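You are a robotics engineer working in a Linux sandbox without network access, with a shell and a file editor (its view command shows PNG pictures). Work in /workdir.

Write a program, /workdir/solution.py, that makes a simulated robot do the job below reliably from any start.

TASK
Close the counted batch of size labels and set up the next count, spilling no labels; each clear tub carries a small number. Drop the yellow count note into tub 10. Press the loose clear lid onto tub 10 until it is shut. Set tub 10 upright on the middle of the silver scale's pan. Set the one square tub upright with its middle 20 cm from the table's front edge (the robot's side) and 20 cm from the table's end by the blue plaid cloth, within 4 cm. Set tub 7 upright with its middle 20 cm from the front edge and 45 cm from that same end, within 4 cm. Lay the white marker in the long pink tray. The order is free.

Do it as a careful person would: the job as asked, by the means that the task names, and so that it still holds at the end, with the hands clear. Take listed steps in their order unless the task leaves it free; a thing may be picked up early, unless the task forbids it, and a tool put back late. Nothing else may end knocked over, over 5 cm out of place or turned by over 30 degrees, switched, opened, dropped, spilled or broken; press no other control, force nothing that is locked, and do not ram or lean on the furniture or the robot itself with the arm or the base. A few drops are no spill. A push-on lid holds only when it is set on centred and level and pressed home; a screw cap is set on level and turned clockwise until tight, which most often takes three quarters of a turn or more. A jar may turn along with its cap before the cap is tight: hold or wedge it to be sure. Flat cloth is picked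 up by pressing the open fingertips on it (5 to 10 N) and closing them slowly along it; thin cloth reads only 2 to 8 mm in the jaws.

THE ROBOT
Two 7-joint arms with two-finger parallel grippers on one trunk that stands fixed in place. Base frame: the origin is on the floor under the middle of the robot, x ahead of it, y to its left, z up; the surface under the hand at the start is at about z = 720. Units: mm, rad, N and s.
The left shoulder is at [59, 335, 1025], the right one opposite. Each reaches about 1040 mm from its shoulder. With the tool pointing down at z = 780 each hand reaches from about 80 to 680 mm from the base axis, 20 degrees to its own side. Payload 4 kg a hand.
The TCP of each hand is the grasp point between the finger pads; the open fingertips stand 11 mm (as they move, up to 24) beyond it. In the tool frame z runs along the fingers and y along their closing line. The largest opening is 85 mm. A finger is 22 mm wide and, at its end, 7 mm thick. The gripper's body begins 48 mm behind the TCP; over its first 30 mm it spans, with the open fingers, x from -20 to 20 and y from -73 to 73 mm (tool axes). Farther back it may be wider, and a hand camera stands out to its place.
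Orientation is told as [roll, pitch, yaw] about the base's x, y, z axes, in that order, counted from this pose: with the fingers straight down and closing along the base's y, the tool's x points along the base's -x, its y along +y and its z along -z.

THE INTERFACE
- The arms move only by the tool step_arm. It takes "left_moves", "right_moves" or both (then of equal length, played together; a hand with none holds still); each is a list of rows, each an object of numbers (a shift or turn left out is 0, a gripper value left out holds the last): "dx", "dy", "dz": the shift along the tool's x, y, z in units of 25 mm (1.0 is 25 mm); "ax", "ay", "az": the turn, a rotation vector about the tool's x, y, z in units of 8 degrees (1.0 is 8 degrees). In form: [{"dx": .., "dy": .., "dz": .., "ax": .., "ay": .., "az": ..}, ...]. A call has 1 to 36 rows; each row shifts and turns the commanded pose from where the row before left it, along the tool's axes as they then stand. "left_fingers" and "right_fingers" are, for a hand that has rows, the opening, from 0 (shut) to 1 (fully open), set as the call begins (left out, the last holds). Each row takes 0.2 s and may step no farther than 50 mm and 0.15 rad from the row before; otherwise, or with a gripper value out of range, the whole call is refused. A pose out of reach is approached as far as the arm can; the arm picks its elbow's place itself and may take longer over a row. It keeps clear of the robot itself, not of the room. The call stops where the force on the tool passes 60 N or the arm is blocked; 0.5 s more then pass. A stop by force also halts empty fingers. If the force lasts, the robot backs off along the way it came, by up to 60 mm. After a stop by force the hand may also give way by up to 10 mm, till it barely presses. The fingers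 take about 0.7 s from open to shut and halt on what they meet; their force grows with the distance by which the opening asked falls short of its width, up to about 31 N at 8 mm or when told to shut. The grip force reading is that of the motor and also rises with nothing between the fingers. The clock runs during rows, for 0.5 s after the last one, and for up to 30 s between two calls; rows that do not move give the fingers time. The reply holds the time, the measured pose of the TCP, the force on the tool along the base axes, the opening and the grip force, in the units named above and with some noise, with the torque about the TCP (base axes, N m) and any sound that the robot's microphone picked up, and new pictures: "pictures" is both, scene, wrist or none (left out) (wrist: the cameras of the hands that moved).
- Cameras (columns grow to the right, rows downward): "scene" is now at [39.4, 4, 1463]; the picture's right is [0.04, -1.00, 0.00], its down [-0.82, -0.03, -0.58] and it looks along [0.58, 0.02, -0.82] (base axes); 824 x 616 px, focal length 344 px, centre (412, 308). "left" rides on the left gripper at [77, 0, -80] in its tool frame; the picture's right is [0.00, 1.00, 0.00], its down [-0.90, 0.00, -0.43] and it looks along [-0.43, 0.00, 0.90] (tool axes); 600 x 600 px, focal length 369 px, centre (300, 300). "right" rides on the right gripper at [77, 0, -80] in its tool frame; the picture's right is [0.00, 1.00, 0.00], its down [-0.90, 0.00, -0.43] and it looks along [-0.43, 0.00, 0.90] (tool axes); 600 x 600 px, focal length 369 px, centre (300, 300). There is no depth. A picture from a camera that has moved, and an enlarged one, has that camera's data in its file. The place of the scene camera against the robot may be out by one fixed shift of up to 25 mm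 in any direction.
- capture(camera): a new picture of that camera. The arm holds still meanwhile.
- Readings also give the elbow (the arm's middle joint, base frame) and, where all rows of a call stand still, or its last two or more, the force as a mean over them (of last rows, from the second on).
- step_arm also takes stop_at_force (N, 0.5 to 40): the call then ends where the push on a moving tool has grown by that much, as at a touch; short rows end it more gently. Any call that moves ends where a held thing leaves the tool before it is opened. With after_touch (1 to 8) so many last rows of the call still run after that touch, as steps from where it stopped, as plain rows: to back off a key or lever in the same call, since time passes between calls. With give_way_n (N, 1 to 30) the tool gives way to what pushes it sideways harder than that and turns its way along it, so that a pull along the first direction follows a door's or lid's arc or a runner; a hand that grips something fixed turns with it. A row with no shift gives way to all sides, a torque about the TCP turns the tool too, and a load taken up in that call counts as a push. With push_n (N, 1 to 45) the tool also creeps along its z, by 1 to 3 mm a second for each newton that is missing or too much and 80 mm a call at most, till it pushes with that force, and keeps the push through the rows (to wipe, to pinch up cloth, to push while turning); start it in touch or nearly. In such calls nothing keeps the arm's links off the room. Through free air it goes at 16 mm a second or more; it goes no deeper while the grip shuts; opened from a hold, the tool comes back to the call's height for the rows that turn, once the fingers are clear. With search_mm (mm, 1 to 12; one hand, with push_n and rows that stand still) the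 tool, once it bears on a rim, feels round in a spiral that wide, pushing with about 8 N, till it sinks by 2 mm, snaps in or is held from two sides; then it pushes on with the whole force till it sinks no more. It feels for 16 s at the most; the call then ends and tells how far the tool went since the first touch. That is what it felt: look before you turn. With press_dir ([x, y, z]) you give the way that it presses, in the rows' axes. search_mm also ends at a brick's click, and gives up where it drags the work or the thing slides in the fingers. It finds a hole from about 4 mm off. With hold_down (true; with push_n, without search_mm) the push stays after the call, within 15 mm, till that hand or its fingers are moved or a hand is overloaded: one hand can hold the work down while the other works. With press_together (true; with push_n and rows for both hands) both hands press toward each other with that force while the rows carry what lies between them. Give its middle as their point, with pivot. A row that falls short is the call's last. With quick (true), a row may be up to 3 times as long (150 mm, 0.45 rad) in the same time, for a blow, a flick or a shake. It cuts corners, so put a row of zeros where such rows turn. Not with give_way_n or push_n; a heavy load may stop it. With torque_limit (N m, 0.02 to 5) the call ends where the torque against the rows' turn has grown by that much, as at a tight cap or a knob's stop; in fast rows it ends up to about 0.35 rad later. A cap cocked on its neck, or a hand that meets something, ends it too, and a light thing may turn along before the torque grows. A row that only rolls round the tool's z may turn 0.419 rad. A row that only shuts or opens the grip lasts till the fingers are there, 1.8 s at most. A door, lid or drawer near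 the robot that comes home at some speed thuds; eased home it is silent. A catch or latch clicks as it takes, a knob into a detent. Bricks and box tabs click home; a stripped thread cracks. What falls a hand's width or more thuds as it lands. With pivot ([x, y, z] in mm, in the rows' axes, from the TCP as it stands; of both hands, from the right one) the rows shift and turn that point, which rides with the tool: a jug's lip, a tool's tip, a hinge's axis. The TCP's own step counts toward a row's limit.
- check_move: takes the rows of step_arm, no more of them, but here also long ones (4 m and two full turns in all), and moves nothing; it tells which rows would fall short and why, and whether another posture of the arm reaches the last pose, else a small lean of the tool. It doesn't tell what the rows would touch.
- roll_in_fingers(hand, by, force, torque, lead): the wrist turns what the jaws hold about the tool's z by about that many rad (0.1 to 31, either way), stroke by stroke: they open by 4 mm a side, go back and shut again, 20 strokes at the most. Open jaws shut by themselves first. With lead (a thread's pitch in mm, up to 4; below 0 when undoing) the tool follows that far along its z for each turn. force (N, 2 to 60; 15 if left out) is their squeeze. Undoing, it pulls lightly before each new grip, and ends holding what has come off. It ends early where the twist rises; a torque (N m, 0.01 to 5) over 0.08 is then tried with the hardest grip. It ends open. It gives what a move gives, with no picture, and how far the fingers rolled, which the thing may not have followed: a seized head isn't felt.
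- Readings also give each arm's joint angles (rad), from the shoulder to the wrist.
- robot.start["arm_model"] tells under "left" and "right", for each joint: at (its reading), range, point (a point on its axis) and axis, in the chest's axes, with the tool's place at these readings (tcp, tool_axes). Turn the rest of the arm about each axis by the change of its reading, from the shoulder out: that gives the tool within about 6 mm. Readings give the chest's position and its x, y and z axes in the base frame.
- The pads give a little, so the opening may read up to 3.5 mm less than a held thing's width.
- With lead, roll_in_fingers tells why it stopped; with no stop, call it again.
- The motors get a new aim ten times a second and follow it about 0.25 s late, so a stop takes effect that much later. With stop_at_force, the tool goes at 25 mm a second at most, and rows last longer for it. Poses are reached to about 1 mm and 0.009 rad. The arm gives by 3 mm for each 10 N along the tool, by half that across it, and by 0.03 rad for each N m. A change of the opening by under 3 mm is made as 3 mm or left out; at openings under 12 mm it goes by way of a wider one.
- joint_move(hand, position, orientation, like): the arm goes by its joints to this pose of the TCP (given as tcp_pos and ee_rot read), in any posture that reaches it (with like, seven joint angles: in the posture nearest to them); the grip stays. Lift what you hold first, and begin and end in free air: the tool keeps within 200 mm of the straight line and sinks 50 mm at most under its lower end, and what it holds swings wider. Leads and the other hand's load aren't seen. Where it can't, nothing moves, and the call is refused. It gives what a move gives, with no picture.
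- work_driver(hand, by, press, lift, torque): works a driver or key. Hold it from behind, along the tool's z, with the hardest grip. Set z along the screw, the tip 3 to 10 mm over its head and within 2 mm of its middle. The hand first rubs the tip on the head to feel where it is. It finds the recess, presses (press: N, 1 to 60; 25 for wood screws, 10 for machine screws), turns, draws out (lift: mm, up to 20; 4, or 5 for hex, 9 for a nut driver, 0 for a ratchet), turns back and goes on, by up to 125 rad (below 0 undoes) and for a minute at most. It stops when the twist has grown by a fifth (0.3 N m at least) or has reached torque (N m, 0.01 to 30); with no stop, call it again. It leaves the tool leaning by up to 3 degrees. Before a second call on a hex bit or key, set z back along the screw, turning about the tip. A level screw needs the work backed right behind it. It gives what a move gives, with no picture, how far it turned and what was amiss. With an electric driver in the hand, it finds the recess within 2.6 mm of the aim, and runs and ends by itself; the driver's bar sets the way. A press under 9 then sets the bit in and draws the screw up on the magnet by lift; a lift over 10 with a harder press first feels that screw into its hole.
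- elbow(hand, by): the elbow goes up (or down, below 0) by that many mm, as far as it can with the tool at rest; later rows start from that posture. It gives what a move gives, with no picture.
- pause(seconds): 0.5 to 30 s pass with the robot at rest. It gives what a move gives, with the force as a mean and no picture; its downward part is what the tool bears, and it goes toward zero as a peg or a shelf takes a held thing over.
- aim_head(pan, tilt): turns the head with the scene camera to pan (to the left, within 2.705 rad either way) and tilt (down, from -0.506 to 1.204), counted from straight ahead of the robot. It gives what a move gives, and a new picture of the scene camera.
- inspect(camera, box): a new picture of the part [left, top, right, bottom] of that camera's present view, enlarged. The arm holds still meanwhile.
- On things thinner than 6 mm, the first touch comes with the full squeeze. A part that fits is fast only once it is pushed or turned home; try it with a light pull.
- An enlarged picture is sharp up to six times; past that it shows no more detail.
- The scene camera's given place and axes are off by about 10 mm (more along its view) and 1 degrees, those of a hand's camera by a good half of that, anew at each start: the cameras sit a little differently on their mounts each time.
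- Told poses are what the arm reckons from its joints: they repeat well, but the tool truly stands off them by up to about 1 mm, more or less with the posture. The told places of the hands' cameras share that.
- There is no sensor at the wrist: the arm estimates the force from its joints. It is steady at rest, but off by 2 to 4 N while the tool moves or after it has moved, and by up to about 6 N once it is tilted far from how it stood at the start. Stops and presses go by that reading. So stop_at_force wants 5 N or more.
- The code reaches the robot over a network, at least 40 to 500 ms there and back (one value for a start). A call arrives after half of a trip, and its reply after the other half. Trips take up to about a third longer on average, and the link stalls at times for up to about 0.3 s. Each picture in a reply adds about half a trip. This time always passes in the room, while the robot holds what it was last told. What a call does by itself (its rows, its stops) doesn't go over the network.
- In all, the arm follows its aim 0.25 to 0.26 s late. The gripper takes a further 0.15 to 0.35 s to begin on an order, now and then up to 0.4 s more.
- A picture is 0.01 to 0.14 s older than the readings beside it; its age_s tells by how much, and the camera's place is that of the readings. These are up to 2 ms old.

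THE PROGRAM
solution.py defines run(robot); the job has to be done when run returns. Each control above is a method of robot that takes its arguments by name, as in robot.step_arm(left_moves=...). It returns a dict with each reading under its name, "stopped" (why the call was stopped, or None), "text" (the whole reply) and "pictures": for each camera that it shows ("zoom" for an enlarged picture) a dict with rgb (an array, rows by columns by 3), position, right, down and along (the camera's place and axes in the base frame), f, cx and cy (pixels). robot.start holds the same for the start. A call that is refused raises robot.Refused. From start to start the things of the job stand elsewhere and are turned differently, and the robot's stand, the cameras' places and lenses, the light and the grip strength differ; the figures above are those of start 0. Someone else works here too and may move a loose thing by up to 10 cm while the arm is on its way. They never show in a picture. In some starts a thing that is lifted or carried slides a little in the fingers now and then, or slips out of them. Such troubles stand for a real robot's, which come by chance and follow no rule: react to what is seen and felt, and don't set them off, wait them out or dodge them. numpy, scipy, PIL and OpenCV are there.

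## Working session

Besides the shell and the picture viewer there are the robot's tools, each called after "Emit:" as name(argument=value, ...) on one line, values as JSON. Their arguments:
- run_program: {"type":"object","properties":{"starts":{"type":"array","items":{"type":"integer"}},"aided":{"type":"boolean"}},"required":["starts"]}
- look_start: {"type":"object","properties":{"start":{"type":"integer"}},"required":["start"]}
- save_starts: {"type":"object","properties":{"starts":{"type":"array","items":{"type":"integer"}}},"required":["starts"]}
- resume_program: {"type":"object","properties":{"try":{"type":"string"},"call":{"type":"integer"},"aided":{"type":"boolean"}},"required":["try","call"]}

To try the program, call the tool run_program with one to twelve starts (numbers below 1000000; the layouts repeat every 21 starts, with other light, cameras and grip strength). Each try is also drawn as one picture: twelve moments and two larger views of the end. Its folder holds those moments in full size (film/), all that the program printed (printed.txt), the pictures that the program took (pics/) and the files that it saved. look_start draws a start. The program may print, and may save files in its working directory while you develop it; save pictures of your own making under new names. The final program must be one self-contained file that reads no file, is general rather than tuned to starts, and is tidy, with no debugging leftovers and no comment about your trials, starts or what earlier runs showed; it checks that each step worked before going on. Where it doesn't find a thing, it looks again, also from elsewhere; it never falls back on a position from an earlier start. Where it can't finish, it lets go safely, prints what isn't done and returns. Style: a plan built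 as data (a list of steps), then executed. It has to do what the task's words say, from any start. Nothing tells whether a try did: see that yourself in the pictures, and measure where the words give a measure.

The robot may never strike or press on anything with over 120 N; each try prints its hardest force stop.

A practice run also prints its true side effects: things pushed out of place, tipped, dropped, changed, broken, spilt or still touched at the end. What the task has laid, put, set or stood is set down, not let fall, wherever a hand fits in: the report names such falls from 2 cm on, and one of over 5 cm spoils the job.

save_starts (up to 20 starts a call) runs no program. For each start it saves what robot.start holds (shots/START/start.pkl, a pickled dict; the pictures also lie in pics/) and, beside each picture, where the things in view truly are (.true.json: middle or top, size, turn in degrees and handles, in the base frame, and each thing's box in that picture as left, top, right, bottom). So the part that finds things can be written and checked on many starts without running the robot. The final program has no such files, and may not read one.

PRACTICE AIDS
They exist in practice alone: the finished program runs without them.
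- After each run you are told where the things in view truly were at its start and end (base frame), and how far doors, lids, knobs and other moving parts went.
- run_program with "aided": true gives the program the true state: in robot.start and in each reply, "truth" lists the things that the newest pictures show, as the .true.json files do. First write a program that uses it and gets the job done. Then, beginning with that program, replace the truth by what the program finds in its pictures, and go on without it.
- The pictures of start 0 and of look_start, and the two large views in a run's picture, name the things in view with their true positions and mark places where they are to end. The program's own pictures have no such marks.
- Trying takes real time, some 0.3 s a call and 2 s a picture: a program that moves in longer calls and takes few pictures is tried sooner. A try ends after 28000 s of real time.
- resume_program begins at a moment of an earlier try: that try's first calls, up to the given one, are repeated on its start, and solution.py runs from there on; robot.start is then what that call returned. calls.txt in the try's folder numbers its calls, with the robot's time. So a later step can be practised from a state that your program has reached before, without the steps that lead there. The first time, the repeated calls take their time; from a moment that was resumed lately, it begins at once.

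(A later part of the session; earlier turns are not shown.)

```bash
cd /workdir && cat dev/p5*.py
```

```text
# ---------------------------------------------------------------- taking and setting down

HOVER = 110.0
SLIDE = 22.0                # a thing may have slid this far down in the fingers and touch early
LID_WELL = 3.3              # the lid's sunken middle lies this far under its outline


@dataclass
class Grip:
    hold: Pose              # the tool in the thing's frame
    opening: float          # with which the jaws come up to the thing
    widths: tuple           # what they read once they have it
    cost: float
    feel: bool = False      # the fingertips first feel for the surface under them


def wall_grips(shape, pose):
    """An open tub is pinched by the middle of a wall, best the one toward the robot."""
    for side, flip, lean in product(range(4), (90, -90), (0, -12, 12, -25, 25)):
        out = heading(90 * side)
        half = (shape.length, shape.width)[side % 2] / 2 - 3
        axes = turn(np.cross(Z, out), 11) @ turn(out, lean) @ down(90 * side + flip)
        cost = abs(lean) / 15 + half / 40 + 3 * (pose.R @ out)[0]
        yield Grip(tips_at(half * out + 19.5 * axes[:, 2], axes), 28, (3, 11), cost)


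def rim_grips(shape, pose):
    """The lid, and the tub under it, are pinched by the lid's raised rim, best a long side."""
    for side, flip in product(range(4), (90, -90)):
        half = (shape.length, shape.width)[side % 2] / 2 - 5
        hold = tips_at(half * heading(90 * side) - LID_WELL * Z, down(90 * side + flip))
        yield Grip(hold, 26, (8, 15), half / 8, feel=True)


def barrel_grips(shape, pose):
    """The marker is taken across its barrel, with the fingertips just clear of the table."""
    for flip, roll, lean in product((0, 180), (0, -8, 8, -15, 15), (0, -12, 12, -22, 22, -32, 32)):
        axes = turn(X, roll) @ turn(Y, lean) @ down(flip)
        lowest = abs(axes[2, :2]) @ (11, 19)
        tips = 8 * X + axes[:, 2] * (shape.height - lowest) / -axes[2, 2]
        yield Grip(tips_at(tips, axes), 24, (9.5, 17), abs(roll) / 7 + (lean / 18) ** 2, feel=True)


GRIPS = {TUB_7: wall_grips, SQUARE_TUB: wall_grips, LID: rim_grips, SHUT_TUB: rim_grips,
         MARKER: barrel_grips}


@dataclass
class Carry:
    hand: Hand
    grip: Grip
    way: list               # the thing's poses from over its place to over the goal
    goal: Pose


def ways_over(world, shape, goal):
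    """Ways for the thing, each as low as what stands in between allows, with their costs.

    It is best drawn toward the table's front first, out from among its neighbours."""
    start, underside = world.where[shape], shape.underside()
    front = -world.table.R[:, 0]
    pull = min(150.0, (goal.p - start.p) @ front)
    lowest = max(start.p[2] + 18, goal.p[2] + 10)
    for cost, via in [(2, [])] + [(0, [start.shifted(pull * front)])] * int(pull > 30):
        for z in np.arange(lowest, lowest + 90, 6):
            way = [level(at_height(pose.p, z), pose.yaw) for pose in (start, *via, goal)]
            swept = np.array([pose.apply(underside) for pose in spaced(way, 12, 8)])
            if world.room(swept, [shape]) > 8:
                yield cost + (z - lowest) / 8 + abs(wrap(goal.yaw - start.yaw)) / 90, way
                break


def plan_carry(world, shape, goals):
    """The easiest hand, grip, way and goal, such that the arm reaches and the hand hits nothing."""
    start = world.where[shape]
    ways = [(cost + rank / 3, way, goal) for rank, goal in enumerate(goals)
            for cost, way in ways_over(world, shape, goal)]
    options = []
    for hand, grip in product(world.hands, GRIPS[shape](shape, start)):
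        approach = [(start @ grip.hold).backed(HOVER), start @ grip.hold]
        room = world.hand_room(approach, grip.opening, [shape, *world.under(shape, start)])
        if room > 1 and hand.reaches(approach):
            for cost, way, goal in ways:
                stretch = sum(norm((pose @ grip.hold).p - hand.shoulder) for pose in (start, goal))
                twist = abs(wrap(approach[1].facing - hand.rest.facing))
                cost += grip.cost + stretch / 400 + twist / 300 + max(0.0, 12 - room) / 3
                options.append((cost, Carry(hand, grip, way, goal)))
    options.sort(key=lambda option: option[0])
    for least_room, (_, plan) in product((8, 1), options):
        route = [pose @ plan.grip.hold for pose in (start, *plan.way, plan.goal)]
        route = [route[0].backed(HOVER), *route, route[-1].backed(60)]
        apart_from = [shape, *world.under(shape, plan.goal)]
        if (world.hand_room(route[2:], plan.grip.opening, apart_from) > least_room
                and plan.hand.reaches(route)):
            return plan
    raise Blocked(f"no hand can bring {shape.name} to its place")


def fetch(world, shape, plan):
    """Takes the thing and carries it along the way; gives the tool's pose in the thing's frame."""
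    hand, grip = world.use(plan.hand), plan.grip
    hand.travel((world.where[shape] @ grip.hold).backed(HOVER), grip.opening)
    pose = world.confirm(shape, hand)
    grasp = pose @ grip.hold
    hand.move(grasp.backed(35))
    if grip.feel:
        hand.feel(grasp)
        hand.move(hand.pose.shifted(0.7 * Z))
    else:
        hand.move(grasp, stride=10, stop_at_force=8)
    hold = pose.inverse() @ hand.pose
    if not grip.widths[0] < hand.grip(0) < grip.widths[1]:
        raise Trouble(f"the jaws read {hand.opening:.1f} mm on {shape.name}")
    hand.taken_at, world.carried = hand.pose, (shape, hold)
    hand.move(level(at_height(pose.p, plan.way[0].p[2]), pose.yaw) @ hold, stride=8)
    hand.move(*(pose @ hold for pose in plan.way[1:]), stride=20)
    if not grip.widths[0] < hand.opening < grip.widths[1]:
        hand.taken_at = None
        raise Trouble(f"{shape.name} is no longer in the jaws")
    return hold


def release(world, pose, opening):
    """Opens the fingers and draws them back; the thing is expected in this pose."""
    hand, (shape, _) = world.working, world.carried
    hand.taken_at = world.carried = None
    world.note_place(shape, pose)
    hand.grip(opening)
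    hand.move(hand.pose.backed(30), stride=10)


def transfer(world, shape, goals, onto=None):
    """Brings a thing, just seen, to the easiest of these poses that is free."""
    goals = [goal for goal in goals if set(world.under(shape, goal)) <= {onto}]
    if not goals:
        raise Blocked(f"the place for {shape.name} is taken")
    plan = plan_carry(world, shape, goals)
    landing = plan.goal @ fetch(world, shape, plan)
    if plan.hand.lower(landing.shifted(1.5 * Z), early=4) > SLIDE:
        raise Trouble(f"{shape.name} met something on its way down")
    release(world, plan.goal, 19 if shape is MARKER else plan.grip.opening)


def stands_at(pose, point, mm):
    return norm((pose.p - point)[:2]) < mm and abs(pose.p[2] - point[2]) < 6 and pose.tilt < 4


# ---------------------------------------------------------------- the note

NOTE_INSET = 6.0            # the note's middle lies this far inside the table's end to be pinched


def note_pinch(world, hand, table, point):
    """The way in to pinch the note where it overhangs the table's end; None if out of reach."""
    out = world.side * table.R[:, 1]
    for skew in (0, 8, 16):
        axes = turn(Z, skew * world.side) @ turn(np.cross(Z, out), 62) @ down(table.yaw + 180)
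        beyond = 3 + skew / 5 - (point - table.p) @ out
        pinch = tips_at(at_height(point + beyond * out, TABLE_Z + 2), axes)
        route = [pinch.backed(40).shifted(70 * Z), pinch.backed(40), pinch]
        if hand.reaches(route):
            return route
    return None


def slide_note(world, hand):
    """Slides the note under shut fingertips until it overhangs the table's end."""
    note, table = world.where[NOTE], world.table
    for from_front, yaw in product((100, 140, 180, 220, 60), (180, 135, 90, 225, 45)):
        goal = level(world.on_table(from_front, NOTE_INSET) + Z,
                     note.yaw + wrap(table.yaw - note.yaw, 90))
        end = tips_at(world.on_table(from_front, NOTE_INSET + 8), down(table.yaw + yaw * world.side))
        route = [(note @ goal.inverse() @ end).backed(HOVER), note @ goal.inverse() @ end, end]
        if (world.hand_room(route, 0) > 5 and hand.reaches(route)
                and note_pinch(world, hand, table, goal.p)):
            break
    else:
        raise Blocked("the note has no free way to the table's end")
    hand.travel(route[0], 0)
    start = world.confirm(NOTE, hand) @ goal.inverse() @ end
    hand.move(start.backed(15))
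    hand.feel(start)
    world.where[NOTE] = goal
    hand.follow([Pose(at_height(end.p, hand.pose.p[2]), end.R)], 15, push_n=4)
    hand.follow([hand.pose.backed(30)], 10)


def take_note(world, hand):
    for _ in range(3):
        note = world.locate(NOTE, hand)
        table = fit(world.corner, [world.last_view], world.table)
        inset = world.side * (table.p - note.p) @ table.R[:, 1]
        route = note_pinch(world, hand, table, note.p)
        if inset < NOTE_INSET + 4 and abs(wrap(note.yaw - table.yaw, 90)) < 15 and route:
            break
        slide_note(world, hand)
    else:
        raise Trouble("the note does not slide to the table's end")
    hand.travel(route[0].shifted(60 * Z), 30)
    hand.move(*route[:2])
    hand.move(route[2], stride=10, stop_at_force=8)
    width = hand.grip(0)
    if not 0.5 < width < 5:
        raise Trouble(f"the jaws read {width:.1f} mm on the note")
    inward = -world.side * table.R[:, 1]
    hand.taken_at = route[2].shifted(100 * inward + 15 * Z)
    world.carried = (NOTE, note.inverse() @ hand.pose)
    hand.move(route[2].shifted(15 * Z), stride=10)
    hand.move(route[2].shifted(100 * inward + 60 * Z), stride=20)
    hand.move(Pose(at_height(note.p + 130 * inward, TABLE_Z + 130), down(table.yaw + 180)), stride=25)


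def way_to_drop(hand, tub):
    """From where the hand is to over the tub, then down aslant till the note meets the labels.

    Let go like that, it falls flat onto them instead of cutting in between them."""
    ways = []
    for end, flip in product((tub, tub @ HALF_TURN), (90, -90)):
        drop = end @ tips_at((8, 0, -8.5), turn(Y, 39) @ down(flip))
        ways.append([hand.pose, end @ tips_at(76 * Z, down(flip)), drop.shifted(55 * Z), drop])
    ways.sort(key=lambda way: way[0].gap(way[1])[1])
    return max(ways, key=lambda way: min(hand.arm.margin(way), 0.25))


def drop_note(world):
    hand = world.hands[int(world.side < 0)]
    tub = world.locate(TUB_10, hand)
    take_note(world, hand)
    hand.move(way_to_drop(hand, tub)[1], stride=25)
    if not world.is_still_there(TUB_10, hand):
        world.locate(TUB_10, hand)
    tub = world.where[TUB_10]
    way = way_to_drop(hand, tub)
    hand.move(*way[1:3], stride=25)
    hand.move(way[3], stride=10, stop_at_force=8)
    if hand.opening < 0.5:
        hand.taken_at = None
        raise Trouble("the note is no longer in the jaws")
    release(world, level(at_height(tub.p, TABLE_Z + NOTE.height), 0), 18)


def note_is_in_tub(world):
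    """The note left the fingers over tub 10, and shows in there or else nowhere beside it."""
    tub, note = world.where.get(TUB_10), world.where.get(NOTE)
    if not world.note_dropped and tub and note and TUB_10.distance(tub, note.p) < 0:
        tub = world.locate(TUB_10)
        floor = tub.apply(grid(np.arange(-70, 70), np.arange(-45, 45), -35))
        if np.sum(world.last_view.sample(yellow, floor) > NOTE_YELLOW) < 60:
            for note in world.candidates(NOTE, world.survey()):
                if TUB_10.distance(tub, note.p) > 0 and world.examine(NOTE, note, None, False):
                    world.where[NOTE] = note
                    return False
        world.note_dropped = True
        del world.where[NOTE]
    return world.note_dropped


# ---------------------------------------------------------------- the lid

def lid_seats(tub):
    seat = level(at_height(tub.p, TABLE_Z + LID_ON_TUB), tub.yaw)
    return [seat, seat @ HALF_TURN]


def lid_is_seated(world):
    lid, seat = world.where[LID], lid_seats(world.where[TUB_10])[0]
    return stands_at(lid, seat.p, 3.5) and abs(wrap(lid.yaw - seat.yaw, 180)) < 3


def set_lid_on(world):
    """Lays the lid on tub 10, after a look that shows both the held lid and the tub's rim."""
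    plan = plan_carry(world, LID, lid_seats(world.where[TUB_10]))
    hand, hold = plan.hand, fetch(world, LID, plan)
    aside = 23 * hold.R[:, 0] + 22 * heading(bearing(hold.p)) + 45 * Z
    hand.move(plan.goal @ hold.shifted(aside), stride=15)
    views = [hand.look()]
    expected = hand.pose @ hold.inverse()
    lid = fit(LID, views, expected)
    tub, share = match(TUB_10, views, world.where[TUB_10], in_sight=0.45)
    if support(LID, views, lid)[0] < 0.6:
        raise Trouble("the lid has shifted in the fingers")
    if share < 0.6:
        raise Trouble("tub 10 is no longer where it was")
    world.where[TUB_10] = tub
    seat = min(lid_seats(tub), key=lambda pose: pose.gap(lid)[1])
    landing = seat @ lid.inverse() @ hand.pose
    hand.move(landing.shifted(25 * Z), landing.shifted(10 * Z), stride=10)
    hand.settle(landing.shifted(10 * Z))
    hand.lower(landing.shifted(1.5 * Z), early=3)
    release(world, seat, 24)


def press_lid(world):
    """Presses the middle of the lid till it is heard to snap."""
    lid = world.where[LID]
    hand = world.use(world.hand_for(lid.p))
    presses = [tips_at(lid.p - LID_WELL * Z, down(hand.pose.facing + yaw)) for yaw in (0, 45, -45, 90, -90, 180)]
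    press = max(presses, key=lambda pose: hand.reaches([pose]))
    hand.travel(press.backed(HOVER), 0)
    world.confirm(LID, hand)
    hand.move(press.backed(15))
    hand.feel(press)
    world.link.heard = ""
    for force in (15, 30, 38):
        if "snap" not in world.link.heard:
            hand.step([{}] * 5, push_n=force)
    hand.follow([hand.pose.backed(40)], 10)
    if "snap" not in world.link.heard:
        raise Trouble("the lid did not snap")
    world.where[SHUT_TUB] = level(at_height(lid.p, TABLE_Z + SHUT_TUB.height), lid.yaw)
    del world.where[LID], world.where[TUB_10]


def shut_tub(world):
    lid = world.locate(LID)
    if lid.p[2] < TABLE_Z + 30:
        world.locate(TUB_10)
    set_lid_on(world)
    world.locate(LID)
    if not lid_is_seated(world):
        raise Trouble("the lid lies off the tub's rim")
    press_lid(world)


def tub_is_shut(world):
    return SHUT_TUB in world.where


# ---------------------------------------------------------------- the other steps

def pan_middle(world):
    return world.where[SCALE].apply([-18, 0, SHUT_TUB.height])


def weigh_tub(world):
    goals = [level(pan_middle(world), world.where[SCALE].yaw + yaw) for yaw in (0, 180, 90, 270)]
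    transfer(world, SHUT_TUB, goals, SCALE)


def tub_is_on_scale(world):
    world.locate(SCALE)
    return stands_at(world.locate(SHUT_TUB), pan_middle(world), 10)


def set_tub(world, shape, from_front, from_end):
    point = world.on_table(from_front, from_end) + shape.height * Z
    transfer(world, shape, [level(point, world.where[shape].yaw + yaw) for yaw in (0, 30, -30)])


def tub_is_set(world, shape, from_front, from_end):
    return stands_at(world.locate(shape), world.on_table(from_front, from_end) + shape.height * Z, 18)


def lay_marker(world):
    tray = world.where[TRAY]
    places = [level((along, 0, MARKER_IN_TRAY - TRAY.height), yaw)
              for along in (0, 40, -40, 80, -80) for yaw in (0, 180)]
    goals = [tray @ place @ level((-MARKER.beyond[0] / 2, 0, 0), 0) for place in places]
    transfer(world, MARKER, goals, TRAY)


def marker_is_in_tray(world):
    tray = world.locate(TRAY)
    marker = tray.inverse() @ world.locate(MARKER)
    return bool(np.all(abs(marker.apply([[-52, 0, 0], [77, 0, 0]])[:, :2]) < (205, 13)))


# ---------------------------------------------------------------- the plan

@dataclass
class Step:
    words: str
    act: object
    check: object           # looks, and tells whether the step's aim holds
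    arguments: tuple = ()
    needs: object = None    # the act of a step that has to be done before


PLAN = [
    Step("drop the note into tub 10", drop_note, note_is_in_tub),
    Step("press the lid onto tub 10", shut_tub, tub_is_shut, needs=drop_note),
    Step("lay the marker in the tray", lay_marker, marker_is_in_tray),
    Step("set tub 10 on the scale", weigh_tub, tub_is_on_scale, needs=shut_tub),
    Step("set the square tub in its place", set_tub, tub_is_set, (SQUARE_TUB, 200, 200)),
    Step("set tub 7 in its place", set_tub, tub_is_set, (TUB_7, 200, 450)),
]
TRIES = 4                   # at one step, before the next is taken up
ROUNDS = 3                  # through the plan; the last one finds nothing left to do


def recover(world, words, trouble):
    print(f"{words}: {trouble}")
    try:
        world.let_go()
    except world.troubles as further:
        print(f"{words}: {further}")


def perform(world, step):
    """Looks whether the step's aim holds and acts till it does; tells whether it holds."""
    for tries_left in range(TRIES, -1, -1):
        try:
            if step.check(world, *step.arguments):
                return True
            if tries_left:
                world.acts += 1
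                step.act(world, *step.arguments)
        except world.troubles as trouble:
            recover(world, step.words, trouble)
            if isinstance(trouble, Blocked):
                break
    return False


def work_through(world):
    """Goes through the plan until a round needs no act; gives the steps that are not done."""
    for _ in range(ROUNDS):
        undone, acts_before = [], world.acts
        for step in PLAN:
            if step.needs in [other.act for other in undone] or not perform(world, step):
                undone.append(step)
        if world.acts == acts_before:
            break
    return undone


def run(robot):
    world = World(robot)
    stock = Step("look over the table", World.take_stock, World.has_stock)
    undone = work_through(world) if perform(world, stock) else PLAN
    perform(world, Step("take the hands away", World.park, World.is_parked))
    for step in undone:
        print(f"Not done: {step.words}.")
    if not undone:
        print("All steps are done.")
```

```bash
cd /workdir && cat dev/p1*.py dev/p3*.py
```

```text
import math
from dataclasses import dataclass, replace
from functools import cache
from itertools import combinations, product

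import cv2
import numpy as np
from scipy.optimize import least_squares
from scipy.spatial.distance import cdist
from scipy.spatial.transform import Rotation

X, Y, Z = np.eye(3)
TABLE_Z = 720.0
WORK_MIDDLE, WORK_REACH = np.array([620.0, 0.0, TABLE_Z]), (360, 600)
TRAVEL_Z = 900.0            # the TCP crosses the table at this height or above
TIP = 24.3                  # nearly shut fingertips stand this far beyond the TCP
OPEN = 85.0
FINGERS_DOWN = np.diag([-1.0, 1.0, -1.0])


class Trouble(Exception):
    """A step did not go as meant; the text says what was seen or felt."""


class Blocked(Trouble):
    """A trouble that trying again at once would not mend."""


# ---------------------------------------------------------------- geometry

def turn(axis, degrees):
    return cv2.Rodrigues(np.asarray(axis, float) * math.radians(degrees))[0]


def rotvec(matrix):
    return Rotation.from_matrix(matrix).as_rotvec()


def heading(degrees):
    return turn(Z, degrees) @ X


def bearing(vector):
    return math.degrees(math.atan2(vector[1], vector[0]))


def wrap(degrees, period=360.0):
    return (degrees + period / 2) % period - period / 2


def norm(vector):
    return float(np.linalg.norm(vector))


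def at_height(point, z):
    return np.array([point[0], point[1], z], float)


def down(yaw):
    """Tool axes with the fingers straight down and the camera looking along yaw."""
    return turn(Z, yaw) @ FINGERS_DOWN


@dataclass
class Pose:
    p: np.ndarray
    R: np.ndarray

    def __matmul__(self, other):
        return Pose(self.p + self.R @ other.p, self.R @ other.R)

    def inverse(self):
        return Pose(-self.R.T @ self.p, self.R.T)

    def apply(self, points):
        return np.asarray(points, float) @ self.R.T + self.p

    def shifted(self, by):
        return Pose(self.p + by, self.R)

    def backed(self, mm):
        return self.shifted(-mm * self.R[:, 2])

    def toward(self, other, part):
        swing = Rotation.from_rotvec(part * rotvec(self.R.T @ other.R)).as_matrix()
        return Pose(self.p + part * (other.p - self.p), self.R @ swing)

    def gap(self, other):
        """Distance in mm and angle in degrees to another pose."""
        return norm(other.p - self.p), math.degrees(norm(rotvec(self.R.T @ other.R)))

    @property
    def yaw(self):
        return bearing(self.R[:, 0])

    @property
    def facing(self):
        """For a tool: the way that its camera looks."""
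        return bearing(-self.R[:, 0])

    @property
    def tilt(self):
        return math.degrees(math.acos(min(1.0, abs(self.R[2, 2]))))


def level(point, yaw):
    return Pose(np.asarray(point, float), turn(Z, yaw))


def tips_at(point, axes):
    """The tool pose that has its fingertips at this point."""
    return Pose(np.asarray(point, float) - TIP * axes[:, 2], axes)


# ---------------------------------------------------------------- the arms

class Kinematics:
    """The arm as robot.start describes it, to choose postures and grips within reach."""

    EASY = np.array([0.0, 0.8, -0.7, 1.6, 0.6, 1.0, 0.0])

    def __init__(self, start, side):
        model = start["arm_model"][side]
        chest = Pose(np.array(start["chest position"]), np.array(start["chest axes"]).T)
        self.zero = np.array(model["at"])
        self.low, self.high = np.array(model["range"]).T
        self.points = chest.apply(model["point"])
        self.axes = np.array(model["axis"]) @ chest.R.T
        self.axes /= np.linalg.norm(self.axes, axis=1, keepdims=True)
        self.tool = chest @ Pose(np.array(model["tcp"]), np.array(model["tool_axes"]).T)

    def forward(self, joints):
        frame, points, axes = Pose(np.zeros(3), np.eye(3)), [], []
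        for point, axis, angle in zip(self.points, self.axes, joints - self.zero):
            points.append(frame.apply(point))
            axes.append(frame.R @ axis)
            spin = cv2.Rodrigues(axis * angle)[0]
            frame = frame @ Pose(point - spin @ point, spin)
        return frame @ self.tool, np.array(points), np.array(axes)

    def solve(self, goal, joints, rounds, ease=0.0):
        """Joint angles for the pose, or None; ease draws the elbow toward an easy posture."""
        joints = np.array(joints, float)
        for k in range(rounds):
            tool, points, axes = self.forward(joints)
            error = np.r_[(goal.p - tool.p) / 300, rotvec(goal.R @ tool.R.T)]
            easing = ease if k < rounds - 5 else 0.0
            if norm(error) < 3e-3 and not easing:
                return joints
            jacobian = np.vstack([np.cross(axes, tool.p - points).T / 300, axes.T])
            inverse = jacobian.T @ np.linalg.inv(jacobian @ jacobian.T + 3e-4 * np.eye(6))
            pull = easing * (self.EASY - joints) * [0, 0.5, 1, 0, 0.2, 0, 0]
            step = inverse @ error + (np.eye(7) - inverse @ jacobian) @ pull
            joints += step * min(1.0, 0.4 / max(abs(step).max(), 1e-9))
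        return None

    def posture(self, goal):
        """The elbow-up posture for a pose, or None."""
        seed = self.EASY.copy()
        tool, _, axes = self.forward(seed)
        seed[6] = math.radians(wrap(goal.yaw - tool.yaw)) * np.sign(axes[6, 2])
        joints = self.solve(goal, seed, 24, ease=0.7)
        if joints is not None:
            joints[6] = wrap(joints[6], 2 * math.pi)
        return joints

    def margin(self, route):
        """The least room (rad) that any joint keeps along the route; -1 if out of reach."""
        joints = self.posture(route[0])
        least = 1.0
        for a, b in zip(route, route[1:] or route):
            mm, degrees = a.gap(b)
            count = math.ceil(max(mm / 60, degrees / 20, 1))
            for k in range(count + 1):
                if joints is not None:
                    joints = self.solve(a.toward(b, k / count), joints, 10)
                if joints is None:
                    return -1.0
                room = np.minimum(joints - self.low, self.high - joints)
                least = min(least, room.min(), joints[3] - 0.35)
        return least


class Link:
    """The robot's controls, with the newest readings and all sounds kept."""

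    def __init__(self, robot):
        self.robot = robot
        self.readings = dict(robot.start)
        self.heard = ""

    def __call__(self, control, **arguments):
        reply = getattr(self.robot, control)(**arguments)
        self.readings.update(reply)
        self.heard += "".join(line for line in reply["text"].splitlines() if "heard" in line)
        return reply


# ---------------------------------------------------------------- a hand

CAMERA = np.array([77.0, 0.0, -80.0])
SIGHT = turn(Y, -15) @ Z    # a line of sight of the hand camera that passes clear of the fingers


@cache
def hand_points(opening):
    """Points that fill out the fingers, the gripper's body and the camera, in the tool frame."""
    body = np.array(list(product((-38, 38), (-55, 55), (-80, -150))))
    camera = CAMERA + np.array(list(product((-25, 25), (-48, 48), (-30, 16))))
    parts = gripper_parts(opening) + [body, camera]
    return np.unique(np.round([a + part * (b - a) for corners in parts
                               for a, b in combinations(corners, 2) for part in (0, 0.5, 1)]), axis=0)


def spaced(route, mm, degrees):
    """The poses of a route, filled in to no more than this far apart."""
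    poses = [route[0]]
    for a, b in zip(route, route[1:]):
        count = max(1, math.ceil(max(np.divide(a.gap(b), (mm, degrees)))))
        poses += [a.toward(b, (k + 1) / count) for k in range(count)]
    return poses


class Hand:
    def __init__(self, link, side):
        self.link, self.side = link, side
        self.sign = 1 if side == "left" else -1
        self.arm = Kinematics(link.robot.start, side)
        self.shoulder = np.array([59.0, 335.0 * self.sign, 1025.0])
        self.rest = Pose(np.array([400.0, 520.0 * self.sign, 1040.0]), down(90 * self.sign))
        self.mount = None
        self.taken_at = None        # where the hand closed on what it holds

    @property
    def pose(self):
        readings = self.link.readings
        axes = Rotation.from_euler("xyz", readings[f"{self.side}_ee_rot"]).as_matrix()
        return Pose(np.array(readings[f"{self.side}_tcp_pos"], float), axes @ FINGERS_DOWN)

    @property
    def opening(self):
        return min(max(self.link.readings[f"{self.side}_grip_width"], 0.0), OPEN)

    def step(self, rows, opening=None, **options):
        options[f"{self.side}_moves"] = rows
        if opening is not None:
            options[f"{self.side}_fingers"] = opening / OPEN
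        reply = self.link("step_arm", **options)
        if "left the tool" in (reply["stopped"] or ""):
            self.taken_at = None
            raise Trouble(f"what the {self.side} hand held has left its fingers")
        return reply

    def follow(self, route, stride, **options):
        """Moves in straight lines, stride mm to a row; tells why it stopped, or None."""
        poses = spaced([self.pose, *route], stride, min(7.0, max(2.0, stride / 4)))
        steps = [a.inverse() @ b for a, b in zip(poses, poses[1:])]
        rows = [dict(zip(("dx", "dy", "dz", "ax", "ay", "az"),
                         np.r_[step.p / 25, np.degrees(rotvec(step.R)) / 8].tolist()))
                for step in steps]
        for first in range(0, len(rows), 36):
            stopped = self.step(rows[first:first + 36], **options)["stopped"]
            if stopped:
                return stopped
        return None

    def move(self, *route, stride=35, **options):
        stopped = self.follow(route, stride, **options)
        if stopped:
            raise Trouble(f"the {self.side} hand met something: {stopped}")
        if self.pose.gap(route[-1])[0] > 8:
            raise Trouble(f"the {self.side} hand did not get where it was sent")

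    def settle(self, goal):
        for _ in range(3):
            if max(np.divide(self.pose.gap(goal), (0.6, 0.4))) > 1:
                self.move(goal, stride=10)

    def lower(self, goal, early):
        """Goes slowly down to the goal or to a touch, and gives how far above the goal it ended.

        A touch that comes more than early mm too soon is felt for once more."""
        for _ in range(2):
            self.follow([goal], 2.5, stop_at_force=5)
            short = self.pose.p[2] - goal.p[2]
            if short < early:
                break
        return short

    def feel(self, expected):
        """Brings the fingertips onto the surface that they should meet at about this pose."""
        self.move(expected.shifted(6 * Z), stride=10, stop_at_force=8)
        if not 1.5 < self.lower(expected.shifted(-6 * Z), early=10) < 10:
            raise Trouble(f"the {self.side} hand did not feel the surface where it should be")

    def grip(self, opening):
        self.step([{}], opening)
        self.step([{}])
        return self.opening

    def rise(self):
        """Draws the hand back along its fingers, and up to the height for travel."""
        here = self.pose
        if here.p[2] < TRAVEL_Z - 5:
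            out = here.backed(min(60.0, TRAVEL_Z - here.p[2]))
            routes = [[out, Pose(at_height(out.p, TRAVEL_Z) - inward * heading(bearing(
                out.p - self.shoulder)), out.R)] for inward in (0, 40, 80)]
            self.follow(max(routes, key=lambda route: min(self.arm.margin(route), 0.1)), 35)

    def travel(self, goal, opening=OPEN):
        """Takes the hand over everything to a pose in free air; what it holds, it keeps."""
        mm, degrees = self.pose.gap(goal)
        low = min(self.pose.p[2], goal.p[2]) < TABLE_Z + 125
        if mm > (30 if low else 150) or degrees > 25 or self.arm.margin([self.pose, goal]) < 0.1:
            self.rise()
            self.swing(Pose(at_height(goal.p, max(goal.p[2], TRAVEL_Z)), goal.R))
        if self.taken_at is None and abs(self.opening - opening) > 3:
            self.step([{}], opening)
        if max(np.divide(self.pose.gap(goal), (3, 2))) > 1:
            self.move(goal)

    def swing(self, goal):
        posture = self.arm.posture(goal)
        angles = Rotation.from_matrix(goal.R @ FINGERS_DOWN).as_euler("xyz")
        like = {} if posture is None else {"like": posture.tolist()}
        reply = self.link("joint_move", hand=self.side, position=goal.p.tolist(),
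                          orientation=angles.tolist(), **like)
        if reply["stopped"]:
            raise Trouble(f"the {self.side} arm was stopped: {reply['stopped']}")

    def reaches(self, route, margin=0.15):
        """Whether the arm can come down to the route's first pose and follow it."""
        first = route[0]
        above = Pose(at_height(first.p, max(first.p[2], TRAVEL_Z)), first.R)
        return self.arm.margin([above, *route]) > margin

    def vantage(self, point, distance, yaw=None, ray=-Z):
        """A pose within reach in which the camera sees the point, as nearly as may be along the ray."""
        yaw = self.pose.facing if yaw is None else yaw
        outward = heading(bearing(point - self.shoulder))
        options = []
        for slant, roll in product((0, 12, 24, 36), range(0, 360, 20)):
            sight = turn(np.cross(outward, Z), slant) @ ray
            upright = down(roll)
            axes = Rotation.align_vectors([sight], [upright @ SIGHT])[0].as_matrix() @ upright
            pose = Pose(point - distance * sight - axes @ CAMERA, axes)
            cost = slant / 8 + pose.tilt / 12 + abs(wrap(pose.facing - yaw)) / 80
            options.append((cost, pose))
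        for _, pose in sorted(options, key=lambda option: option[0]):
            if pose.p[2] > TABLE_Z + 125 and self.reaches([pose], 0.25):
                return pose
        raise Trouble(f"the {self.side} hand cannot get a view of that place")

    def capture(self):
        picture = self.link("capture", camera=self.side)["pictures"][self.side]
        return picture, self.pose, self.opening

    def look(self):
        picture, tool, opening = self.capture()
        return View(picture, self.mount, tool, opening)

    def magnify(self, point, half=45):
        """An enlarged view of the place around a point."""
        readings = View(self.link.readings["pictures"][self.side], self.mount)
        column, row = np.clip(readings.pixels(point), half, 600 - half).astype(int).tolist()
        box = [column - half, row - half, column + half, row + half]
        return View(self.link("inspect", camera=self.side, box=box)["pictures"]["zoom"], self.mount)

    def put_back(self):
        """Brings what is held down again where it was taken."""
        if self.taken_at is not None:
            origin, self.taken_at = self.taken_at, None
            over = Pose(at_height(origin.p, max(self.pose.p[2], origin.p[2] + 15)), origin.R)
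            self.follow([over], 15, stop_at_force=8)
            self.lower(Pose(at_height(self.pose.p, origin.p[2]), self.pose.R), early=4)
```

```bash
cd /workdir && cat dev/p4*.py; cat dev/xdrop.py; cat dev/xd.sh dev/xp.sh dev/lg.sh; cat dev/debug.py
```

```text
# ---------------------------------------------------------------- keeping track of the things

THINGS = (NOTE, LID, TUB_10, TUB_7, SQUARE_TUB, SCALE, TRAY, MARKER)
# Looks at the table for each hand: ahead, to its own side, the camera's distance, the hand's yaw.
SURVEY = ((430, 330, 400, 100), (520, 170, 270, 40), (480, 40, 380, 100),
          (620, -50, 270, 140), (740, 90, 360, 180), (720, 340, 380, 170))
CLOSE = 230.0
STRAYS = 250.0              # a tub once seen close is not sought farther than this from there


def match(shape, views, guess, in_sight, loose=False):
    """The outline fitted near the guess, and how well the pictures bear it out.

    in_sight is the part of it that ought to be seen; a loose one may also lean or lie higher."""
    pose = fit(shape, views, guess)
    share, seen = support(shape, views, pose)
    if loose and shape.band and share < 0.8:
        free = fit(shape, views, pose, LOOSE, (5.0, 4.0, 3.0, 2.0, 1.6, 1.6))
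        free_share, free_seen = support(shape, views, free)
        rise = abs(free.p[2] - guess.p[2])
        if free_share > max(share + 0.15, 0.85) and rise < 25:
            flat = level(at_height(free.p, guess.p[2]), free.yaw)
            pose, share, seen = flat if free.tilt < 5 and rise < 7 else free, free_share, free_seen
    pose = vetted(shape, views, pose)
    return pose, 0.0 if pose is None else share * min(1.0, seen / in_sight)


class World:
    """Both hands, and where the things were last seen."""

    def __init__(self, robot):
        self.link = Link(robot)
        self.hands = [Hand(self.link, "left"), Hand(self.link, "right")]
        self.where = {}
        self.seen_close = set()
        self.numbered = {}          # where each tub stood when its number was read
        self.carried = None         # the thing in the working hand, and the tool in its frame
        self.note_dropped = False
        self.corner = None          # the table's corner by the cloth, and its pose
        self.table = None
        self.side = 1
        self.working = None
        self.last_view = None
        self.acts = 0
        self.troubles = (Trouble, robot.Refused)

    def use(self, hand):
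        """Makes room for this hand."""
        if self.working not in (None, hand):
            self.working.travel(self.working.rest)
        self.working = hand
        return hand

    def park(self):
        self.use(None)

    def is_parked(self):
        return self.working is None

    def hand_for(self, point):
        """The hand at work if the point is not far over on the other side, else the nearer one."""
        if self.working is not None and point[1] * self.working.sign > -80:
            return self.working
        return self.hands[int(point[1] < 0)]

    def survey(self):
        """Views of the whole work place; the first ones also calibrate the hand cameras."""
        shots = []
        for hand, (ahead, aside, distance, yaw) in product(self.hands, SURVEY):
            point = np.array([ahead, aside * hand.sign, TABLE_Z])
            self.use(hand).travel(hand.vantage(point, distance, yaw * hand.sign))
            shots.append((hand, *hand.capture()))
        if self.hands[0].mount is None:
            self.hands[0].mount, self.hands[1].mount = find_mounts(
                [View(shot[1]) for shot in shots], [self.hands.index(shot[0]) for shot in shots])
        return [View(picture, hand.mount, tool, opening) for hand, picture, tool, opening in shots]

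    def take_stock(self):
        for hand in self.hands:
            hand.rise()
            hand.swing(hand.rest)
        views = self.survey()
        self.side = cloth_side(views)
        self.corner = TableCorner("the table", 280, -450 * self.side, 0, 0, wooden)
        guesses = search(self.corner, views, np.array([330, 480 * self.side, TABLE_Z]), 200, (-20, 20))
        self.table, share = match(self.corner, views, guesses[0], 0.6) if guesses else (None, 0.0)
        if share < 0.4:
            raise Trouble("the table's corner is not to be seen")
        for shape in THINGS:
            for lead in self.candidates(shape, views)[:1]:
                self.where[shape] = lead

    def has_stock(self):
        return bool(self.where)

    def candidates(self, shape, views):
        """The places on the table where the thing may be, the clearer and nearer ones first."""
        guesses = search(shape, views, WORK_MIDDLE + shape.height * Z, WORK_REACH, count=8)
        matches = [match(shape, views, guess, in_sight=1.0) for guess in guesses
                   if min(self.from_edges(guess.p)) > -20]
        matches = [(pose, share) for pose, share in matches if share > 0.35]
        matches.sort(key=lambda found: max(norm(found[0].p[:2]), 850) / 1500 - found[1])
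        return [pose for pose, _ in matches[:5]]

    def leads(self, shape):
        if shape in self.where:
            yield self.where[shape]
        for lead in self.candidates(shape, self.survey()):
            known = shape.band and shape in self.seen_close
            if not known or norm(lead.p - self.where[shape].p) < STRAYS:
                yield lead

    def look_at(self, shape, pose, hand=None, aslant=False):
        """A close view, from above or aslant; the tray is to lie across the picture."""
        hand = self.use(hand or self.hand_for(pose.p))
        yaw = hand.pose.facing + 120 * aslant
        if shape is TRAY:
            yaw += wrap(pose.yaw + 90 - yaw, 180)
        distance = max(CLOSE, 0.8 * shape.length) + 40 * aslant
        hand.travel(hand.vantage(pose.p, distance, yaw, turn(X, -20 * aslant * hand.sign) @ -Z))
        self.last_view = hand.look()
        return self.last_view

    def heights(self, shape):
        """The heights at which the outline may be: on the table, or where the thing may stand."""
        others = {LID: [LID_ON_TUB], SHUT_TUB: [SCALE.height + SHUT_TUB.height],
                  MARKER: [MARKER_IN_TRAY]}
        return [TABLE_Z + height for height in [shape.height] + others.get(shape, [])]

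    def is_borne(self, shape, pose):
        """Whether the height goes with the place: the shut tub stands high only on the scale."""
        if shape is not SHUT_TUB or SCALE not in self.where:
            return True
        over_scale = SCALE.distance(self.where[SCALE], at_height(pose.p, TABLE_Z)) < 0
        return over_scale == (pose.p[2] > TABLE_Z + shape.height + 8)

    def examine(self, shape, lead, hand, aslant):
        """The thing's pose from a close look near the lead, or None."""
        for _ in range(3):
            views = [self.look_at(shape, lead, hand, aslant)]
            pose, share = match(shape, views, lead, shape.in_sight)
            if share < 0.88:
                guesses = [guess for z in self.heights(shape)
                           for guess in search(shape, views, at_height(lead.p, z), 125, count=2)]
                others = [match(shape, views, guess, shape.in_sight, loose=True)
                          for guess in guesses if self.is_borne(shape, guess)]
                pose, share = max([(pose, share), *others], key=lambda found: found[1])
            if share < 0.5 or norm(pose.p - lead.p) < 30:
                return pose if share > shape.sure else None
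            lead = pose
        return None

    def locate(self, shape, hand=None):
        """Where the thing is now; if need be it is sought from other sides and all over the table."""
        unread = []
        for lead in self.leads(shape):
            pose = self.examine(shape, lead, hand, False) or self.examine(shape, lead, hand, True)
            number = pose and self.number_on(shape, pose)
            if number == shape.number:
                return self.note_place(shape, pose)
            if pose and not number:
                unread.append(pose)
        if not unread:
            raise Blocked(f"{shape.name} is not to be seen")
        print(f"No number can be read on what looks like {shape.name}.")
        return self.note_place(shape, unread[0])

    def note_place(self, shape, pose):
        if shape is SCALE and shape in self.seen_close and pose.gap(self.where[shape])[1] > 90:
            pose = pose @ HALF_TURN     # its display may be covered by now
        self.where[shape] = pose
        self.numbered[shape] = pose.p
        self.seen_close.add(shape)
        return pose

    def number_on(self, shape, pose):
        """The number on a tub's stickers, unless it was read in this place; None if illegible."""
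        if not shape.number or (shape in self.numbered and norm(self.numbered[shape] - pose.p) < 40):
            return shape.number
        hand, number = self.working, None
        frames = [sticker(shape, end) for end in (pose, pose @ HALF_TURN)]
        for frame in sorted(frames, key=lambda frame: norm(frame.p - hand.shoulder)):
            ray = (heading(bearing(frame.R[:, 2])) - 1.1 * Z) / math.hypot(1, 1.1)
            try:
                vantage = hand.vantage(frame.p, 290, ray=ray)
            except Trouble:
                continue
            hand.travel(vantage)
            hand.look()
            number = read_number(hand.magnify(frame.p), frame) or number
            if number == shape.number:
                break
        return number

    def is_still_there(self, shape, hand):
        """A last look from where the hand is; what is still in its place is noted more exactly."""
        known = self.where[shape]
        pose, share = match(shape, [hand.look()], known, in_sight=0.45)
        if share < shape.sure - 0.1 or max(np.divide(known.gap(pose), (4, 4))) > 1:
            return False
        self.where[shape] = pose
        return True

    def confirm(self, shape, hand):
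        if not self.is_still_there(shape, hand):
            raise Trouble(f"{shape.name} is no longer where it was")
        return self.where[shape]

    def let_go(self):
        """After a trouble: puts back what is still held, notes where the thing was left, gets clear."""
        hand, carried, self.carried = self.working, self.carried, None
        if hand is None:
            return
        hand.put_back()
        if carried is not None:
            shape, hold = carried
            left = hand.pose @ hold.inverse()
            self.where[shape] = level(at_height(left.p, TABLE_Z + shape.height), left.yaw)
        if hand.opening < 20:
            hand.grip(hand.opening + 12)
        hand.rise()

    def room(self, points, apart_from=()):
        """How far these points stay from the known things."""
        return min(float(shape.distance(pose, points).min())
                   for shape, pose in self.where.items() if shape not in (NOTE, *apart_from))

    def under(self, shape, pose):
        """The other things that this one touches in that pose."""
        underside = pose.apply(shape.underside())
        return [other for other, place in self.where.items()
                if other is not shape and other.distance(place, underside).min() < 2]

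    def hand_room(self, route, opening, apart_from=()):
        points = hand_points(opening)
        return self.room(np.array([pose.apply(points) for pose in spaced(route, 25, 10)]), apart_from)

    def on_table(self, from_front, from_end):
        return self.table.apply([from_front, -from_end * self.side, 0])

    def from_edges(self, point):
        """How far a point lies from the table's front edge, and from its end by the cloth."""
        return self.table.inverse().apply(point)[:2] * (1, -self.side)
def truth_of(w,name):
    return next((t for t in w.link.readings['truth'] if t['name']==name),None)
def tubpose(w):
    t=truth_of(w,'number 10 tub'); return level((*t['centre'][:2],776.5),t['yaw']-90)
def state(w,tag,t0,end):
    w.link('capture',camera='left'); tub=tubpose(w); n=truth_of(w,'count note')
    c=(tub@end).inverse().apply(n['own_corners'])+[0,0,56.5] if n else None
    print(tag,'tub',(tub.p-t0.p)[:2],round(tub.yaw-t0.yaw),'note',None if c is None else c.round().astype(int).tolist())
def trial(robot,lean,xt,zt,opening=10,back=40):
    w=mkworld(robot); h=w.hands[0]; w.link('capture',camera='left'); t0=tubpose(w)
    end=min([level((0,0,0),180*k) for k in (0,1)],key=lambda e:norm((t0@e).apply([70,0,0])-h.shoulder)); E=t0@end
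    opts=[E@tips_at((xt,0,zt),turn(Y,lean)@down(f)) for f in (90,-90)]
    g=min(opts,key=lambda p:p.gap(h.pose)[1]-300*min(0.3,h.arm.margin([h.pose,p.shifted(60*Z),p])))
    h.move(g.shifted(60*Z),stride=25); h.move(g.shifted(10*Z),stride=15);  h.move(g,stride=5)
    state(w,'held',t0,end); h.step([{}],opening); state(w,'open',t0,end)
    h.move(g.backed(back),stride=8); state(w,'back',t0,end)
    h.move(h.pose.shifted(40*Z),stride=15); state(w,'up',t0,end)
    for s in (3,10): w.link('pause',seconds=s); state(w,s,t0,end)
#!/bin/sh
cd /workdir; s=$1; shift; (cat dev/xdrop.py; echo "def run(robot): trial(robot,$*)") > /tmp/x.py; dev/xp.sh /tmp/x.py $s
#!/bin/sh
# xp.sh exp.py start: parts + arm model literal + experiment (for resume)
cd /workdir; python3 - $2 > /tmp/model.py <<'PY'
import pickle,sys
s=pickle.load(open(f'shots/{sys.argv[1]}/start.pkl','rb'))
import numpy as np
def L(x): return {k:L(v) for k,v in x.items()} if isinstance(x,dict) else np.asarray(x).tolist()
print("_MODEL =",L({k:s[k] for k in ('arm_model','chest position','chest axes')}))
print('''
np.set_printoptions(precision=1, suppress=True, linewidth=200)
def mkworld(robot):
    robot.start.update(_MODEL); w=World(robot); w.link('pause',seconds=0.5); return w
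def show(w,side,tag,names=('number 10 tub','count note')):
    o=w.link('capture',camera=side); print(tag,[(t['name'][:9],t['centre'],t.get('yaw')) for t in o['truth'] if t['name'] in names])
''')
PY
cat dev/p[0-9]_*.py /tmp/model.py $1 > solution.py
#!/usr/bin/env python3
# lg.sh run from to [f]: compact log, best fit of each thing a call; f = only fits/prints
import sys,re
run,a,b=sys.argv[1],int(sys.argv[2]),int(sys.argv[3]); only=len(sys.argv)>4
L=[l.rstrip('\n') for l in open(f'/workdir/runs/{run}/log.txt') if l.startswith('[') and a<=int(l[1:l.index(']')])<=b]
best={}
for l in L:
    m=re.match(r'\[(\d+)\] +fit ([^\[]+)\[.* s ([\d.]+) v',l)
    if m and float(m[3])>best.get((m[1],m[2]),(-1,))[0]: best[m[1],m[2]]=(float(m[3]),l)
keep={v[1] for v in best.values()}
for l in L:
    if ' fit ' in l:
        if l not in keep: continue
        keep.discard(l)
    elif only and not re.search('PRINT|=====|number|heard|left the tool',l): continue
    l=re.sub(r' t\d+ ',' ',l).replace('step_ ','').replace(' tilt 0.0','')
    l=re.sub(r"\{'\w+_fingers': ([\d.]+)\}",r'f\1',l); l=re.sub(r"\{'stop_at_force': (\d+)\}",r's\1',l)
    l=re.sub(r'\["stopped in row (\d+) \([a-z ]+\): the force on the tool changed.*',r'TOUCH\1',l); l=re.sub(r"\['stopped in row (\d+) \([a-z ]+\): the held thing left.*",r'LEFT\1',l)
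    l=re.sub(r'tilt (0|None|90) *$','',l); l=re.sub(r' +',' ',l).replace('[ ','[').replace(' ]',']').replace('.]',']').replace('-0. ','0 ').replace('. ',' ')
    if not re.search(r'TOUCH|push|LEFT| s\d',l): l=re.sub(r' F \[.*?\]','',l)
    print(l[:150])


# ==== development only: log of calls and findings
import pickle, traceback, time as _time
np.set_printoptions(precision=1, suppress=True, linewidth=200)
_TN = {'the note':'count note','the lid':'tub lid','tub 10':'number 10 tub','tub 10 with its lid':'tub lid','tub 7':'number 7 tub','the square tub':'square number 8 tub','the scale':'kitchen scale','the tray':'long pink tray','the marker':'marker pen'}
_L = []; _V = []; _T = {}; _N = [0]; _W = []; _OUT = []
def _log(*a):
    _L.append(f"[{_N[0]}] " + " ".join(str(x) for x in a))
_print = print
def print(*a):
    _log("PRINT", *a); _print(f"[{_N[0]}]", *a)
_call = Link.__call__
def _logged(self, control, **k):
    o = _call(self, control, **k); _N[0] += 1
    if o.get('truth') is not None:
        _T.clear(); _T.update({t['name']: t for t in o['truth']})
    side = k.get('hand') or k.get('camera') or ('left' if 'left_moves' in k else 'right')
    if control in ('step_arm', 'joint_move'):
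        extra = [l[:160] for l in o['text'].split('\n') if not l.startswith(('left_','right_','chest','head','time_s','pictures','left joints','right joints'))]
        opt = {a: (round(b, 2) if isinstance(b, float) else b) for a, b in k.items() if a in ('stop_at_force','push_n', side+'_fingers')}
        _log(f"t{o['time_s']:.0f}", control[:5], side[0], len(k.get(side+'_moves', ())), opt or '', np.array(o[side+'_tcp_pos']), np.degrees(o[side+'_ee_rot']).round(), 'w', o[side+'_grip_width'], 'F', o[side+'_force'], extra or '')
    return o
Link.__call__ = _logged
_vinit = View.__init__
def _view(self, picture, mount=None, tool=None, opening=OPEN):
    _vinit(self, picture, mount, tool, opening); self.n = _N[0]
    if mount is not None and not any(v['picture'] is picture for v in _V):
        _V.append(dict(n=_N[0], picture=picture, mount=(mount.p, mount.R), tool=tool and (tool.p, tool.R), opening=opening, truth=dict(_T), fits=[]))
    self.rec = next((v for v in _V if v['picture'] is picture), None)
View.__init__ = _view
def _err(shape, pose):
    t = _T.get(_TN.get(shape.name))
    if not t: return ''
    return f"ERR {pose.p[:2] - t['centre'][:2]} {wrap(pose.yaw - 90 - (t.get('yaw') or 0), 90):.1f} truez {t['centre'][2]} tilt {t.get('tilt')}"
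_support = support
def support(shape, views, pose):
    r = _support(shape, views, pose)
    if len(views) == 1 and views[0].rec:
        _log('   fit', shape.name, pose.p, f"yaw {pose.yaw:.1f} tilt {pose.tilt:.1f} s {r[0]:.2f} v {r[1]:.2f}", _err(shape, pose) if r[0] > .5 else '')
        views[0].rec['fits'].append((shape.name, pose.p, pose.R, r))
    return r
_ls = least_squares
def least_squares(f, x, **k):
    r = _ls(f, x, **k)
    if k['f_scale'] < 1: _log('inliers', int(np.sum(np.all(abs(f(r.x).reshape(2, -1)) < 1.2, axis=0))), len(f(r.x)) // 2)
    return r
_read = read_number
def read_number(view, frame):
    r = _read(view, frame); _log('   number', r); view.rec['fits'].append(('sticker', frame.p, frame.R, r)); return r
_stock = World.take_stock
def _stocked(self):
    _W.append(self); r = _stock(self)
    for h in self.hands: _log('mount', h.side, h.mount.p, np.degrees(rotvec(h.mount.R)))
    _log('table', self.table.p, round(self.table.yaw, 2), self.side)
    for s, p in self.where.items(): _log('survey', s.name, p.p, round(p.yaw, 1))
    return r
World.take_stock = _stocked
_perform = perform
def perform(world, step):
    _log('=====', step.words); return _perform(world, step)
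_run = run
def run(robot):
    try:
        _run(robot)
    except Exception:
        print(traceback.format_exc())
    finally:
        open('log.txt', 'w').write("\n".join(_L) + "\n")
        pickle.dump(_V, open('views.pkl', 'wb'))
        _print('calls', _N[0], 'cpu', round(_time.process_time()))
```

```bash
cd /workdir && ls runs | tail -20; dev/lg.sh 037_start2019 55 100
```

```text
034_start16
034_start18
034_start19
034_start20
034_start21
034_start29
034_start7
034_start9
035_start1051
035_start1055
035_start1057
035_start1058
035_start1059
036_start1059
037_start2016
037_start2018
037_start2019
037_start2020
037_start2022
037_start2026
[55] l 4 [379.9 534.5 900.4] [0 0 180] w 0.0 
[56] joint l 0 [329.3 562 900.3] [0 15 160] w 0.0 
[57] l 1 f1.0 [329.4 561.8 900.3] [0 15 160] w 84.8 
[58] l 2 [329.4 561.1 853.1] [0 15 160] w 84.8 
[59] fit the note [378.6 541.6 721] yaw 0.2 s 1.00 v 1.00 
[60] l 3 [318.1 565.7 900.9] [0 15 160] w 84.8 
[61] joint l 0 [379 609.2 899.7] [62 0 -180] w 84.8 
[62] l 1 f0.35 [378.9 609.3 899.8] [62 0 -180] w 30.0 
[63] l 1 [378.1 608.7 882.1] [62 0 -180] w 30.0 
[64] l 4 [379 609.9 752.4] [62 0 -180] w 30.0 
[65] l 5 s8 [378 573 733.2] [62 0 -180] w 30.0 F [1.1, -1.1, 1.3] 
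[66] l 1 f0.0 [378 573 733.4] [62 0 -180] w 1.7 
[67] l 1 [378 573 733.4] [62 0 -180] w 1.7 
[68] l 2 [378.3 574.1 748.2] [62 0 -180] w 1.7 
[69] l 6 [378.6 473.6 793.7] [62 0 -180] w 1.7 
[70] l 10 [379.4 410.7 849.3] [0 0 180] w 1.7 
[71] l 14 [378 97.5 876.5] [0 1 -96] w 1.7 
[72] fit tub 10 [377 97.8 776.5] yaw -5.7 s 0.92 v 0.85 
[73] l 8 [398.8 96.1 842.2] [-39 0 -96] w 1.7 
[74] l 6 s8 [401.1 94.7 786.5] [-39 0 -96] w 1.7 F [1.4, -1.1, 2.2] 
[75] l 1 f0.21 [401.2 94.7 786.9] [-39 0 -96] w 18.5 
[76] l 1 [401.2 94.7 786.8] [-39 0 -96] w 18.5 
[77] l 3 [419.8 93.2 810.4] [-39 0 -96] w 18.5 
[78] l 4 [457.9 89.5 899.9] [-39 0 -96] w 18.5 
[79] joint l 0 [368.1 44.6 909.3] [0 15 -100] w 18.5 
[80] l 1 f1.0 [368.1 44.6 909.3] [0 15 -100] w 85.3 
[81] fit tub 10 [372.6 97.9 776.5] yaw -6.3 s 1.00 v 1.00 
[81] ===== press the lid onto tub 10
[82] joint l 0 [440.2 -123 899.7] [0 15 -100] w 85.3 
[83] l 2 [441.4 -122.4 857] [0 15 -100] w 85.3 ['heard: thud']
[84] fit the lid [449.8 -69.2 724] yaw 0.1 s 1.00 v 1.00 
[85] l 3 [439.5 -133.1 900.2] [0 15 -100] w 85.3 
[86] joint l 0 [363.1 45.7 909.4] [0 15 -100] w 85.3 
[87] fit tub 10 [245.6 169.3 776.5] yaw -90.1 s 0.89 v 0.49 
[88] joint l 0 [218.8 122.9 909.6] [0 15 -120] w 85.3 
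[89] fit tub 10 [243.7 44.6 781.8] yaw -89.3 tilt 4.1 s 0.55 v 0.63 
[90] joint l 0 [381.9 107.4 956.9] [-3 -5 -81] w 85.3 
[91] fit tub 10 [449.3 -17.8 777.2] yaw -0.4 tilt 2.0 s 0.56 v 0.79 
[92] l 4 [458.2 -7.7 957] [-3 -5 -81] w 85.3 
[93] fit tub 10 [461.1 -53.2 773.6] yaw 0.4 tilt 2.2 s 0.63 v 1.00 
[94] l 2 [470.6 -42.8 956.4] [-4 -5 -81] w 85.3 
[95] fit tub 10 [462.6 -59.3 774] yaw 0.4 tilt 3.3 s 0.67 v 1.00 
[96] joint l 0 [421 383 1022.8] [0 15 100] w 85.3 
[98] joint l 0 [560.9 204.5 899.1] [0 15 40] w 85.3 
[99] l 1 [561.3 204.4 893.2] [0 15 40] w 85.3 
```

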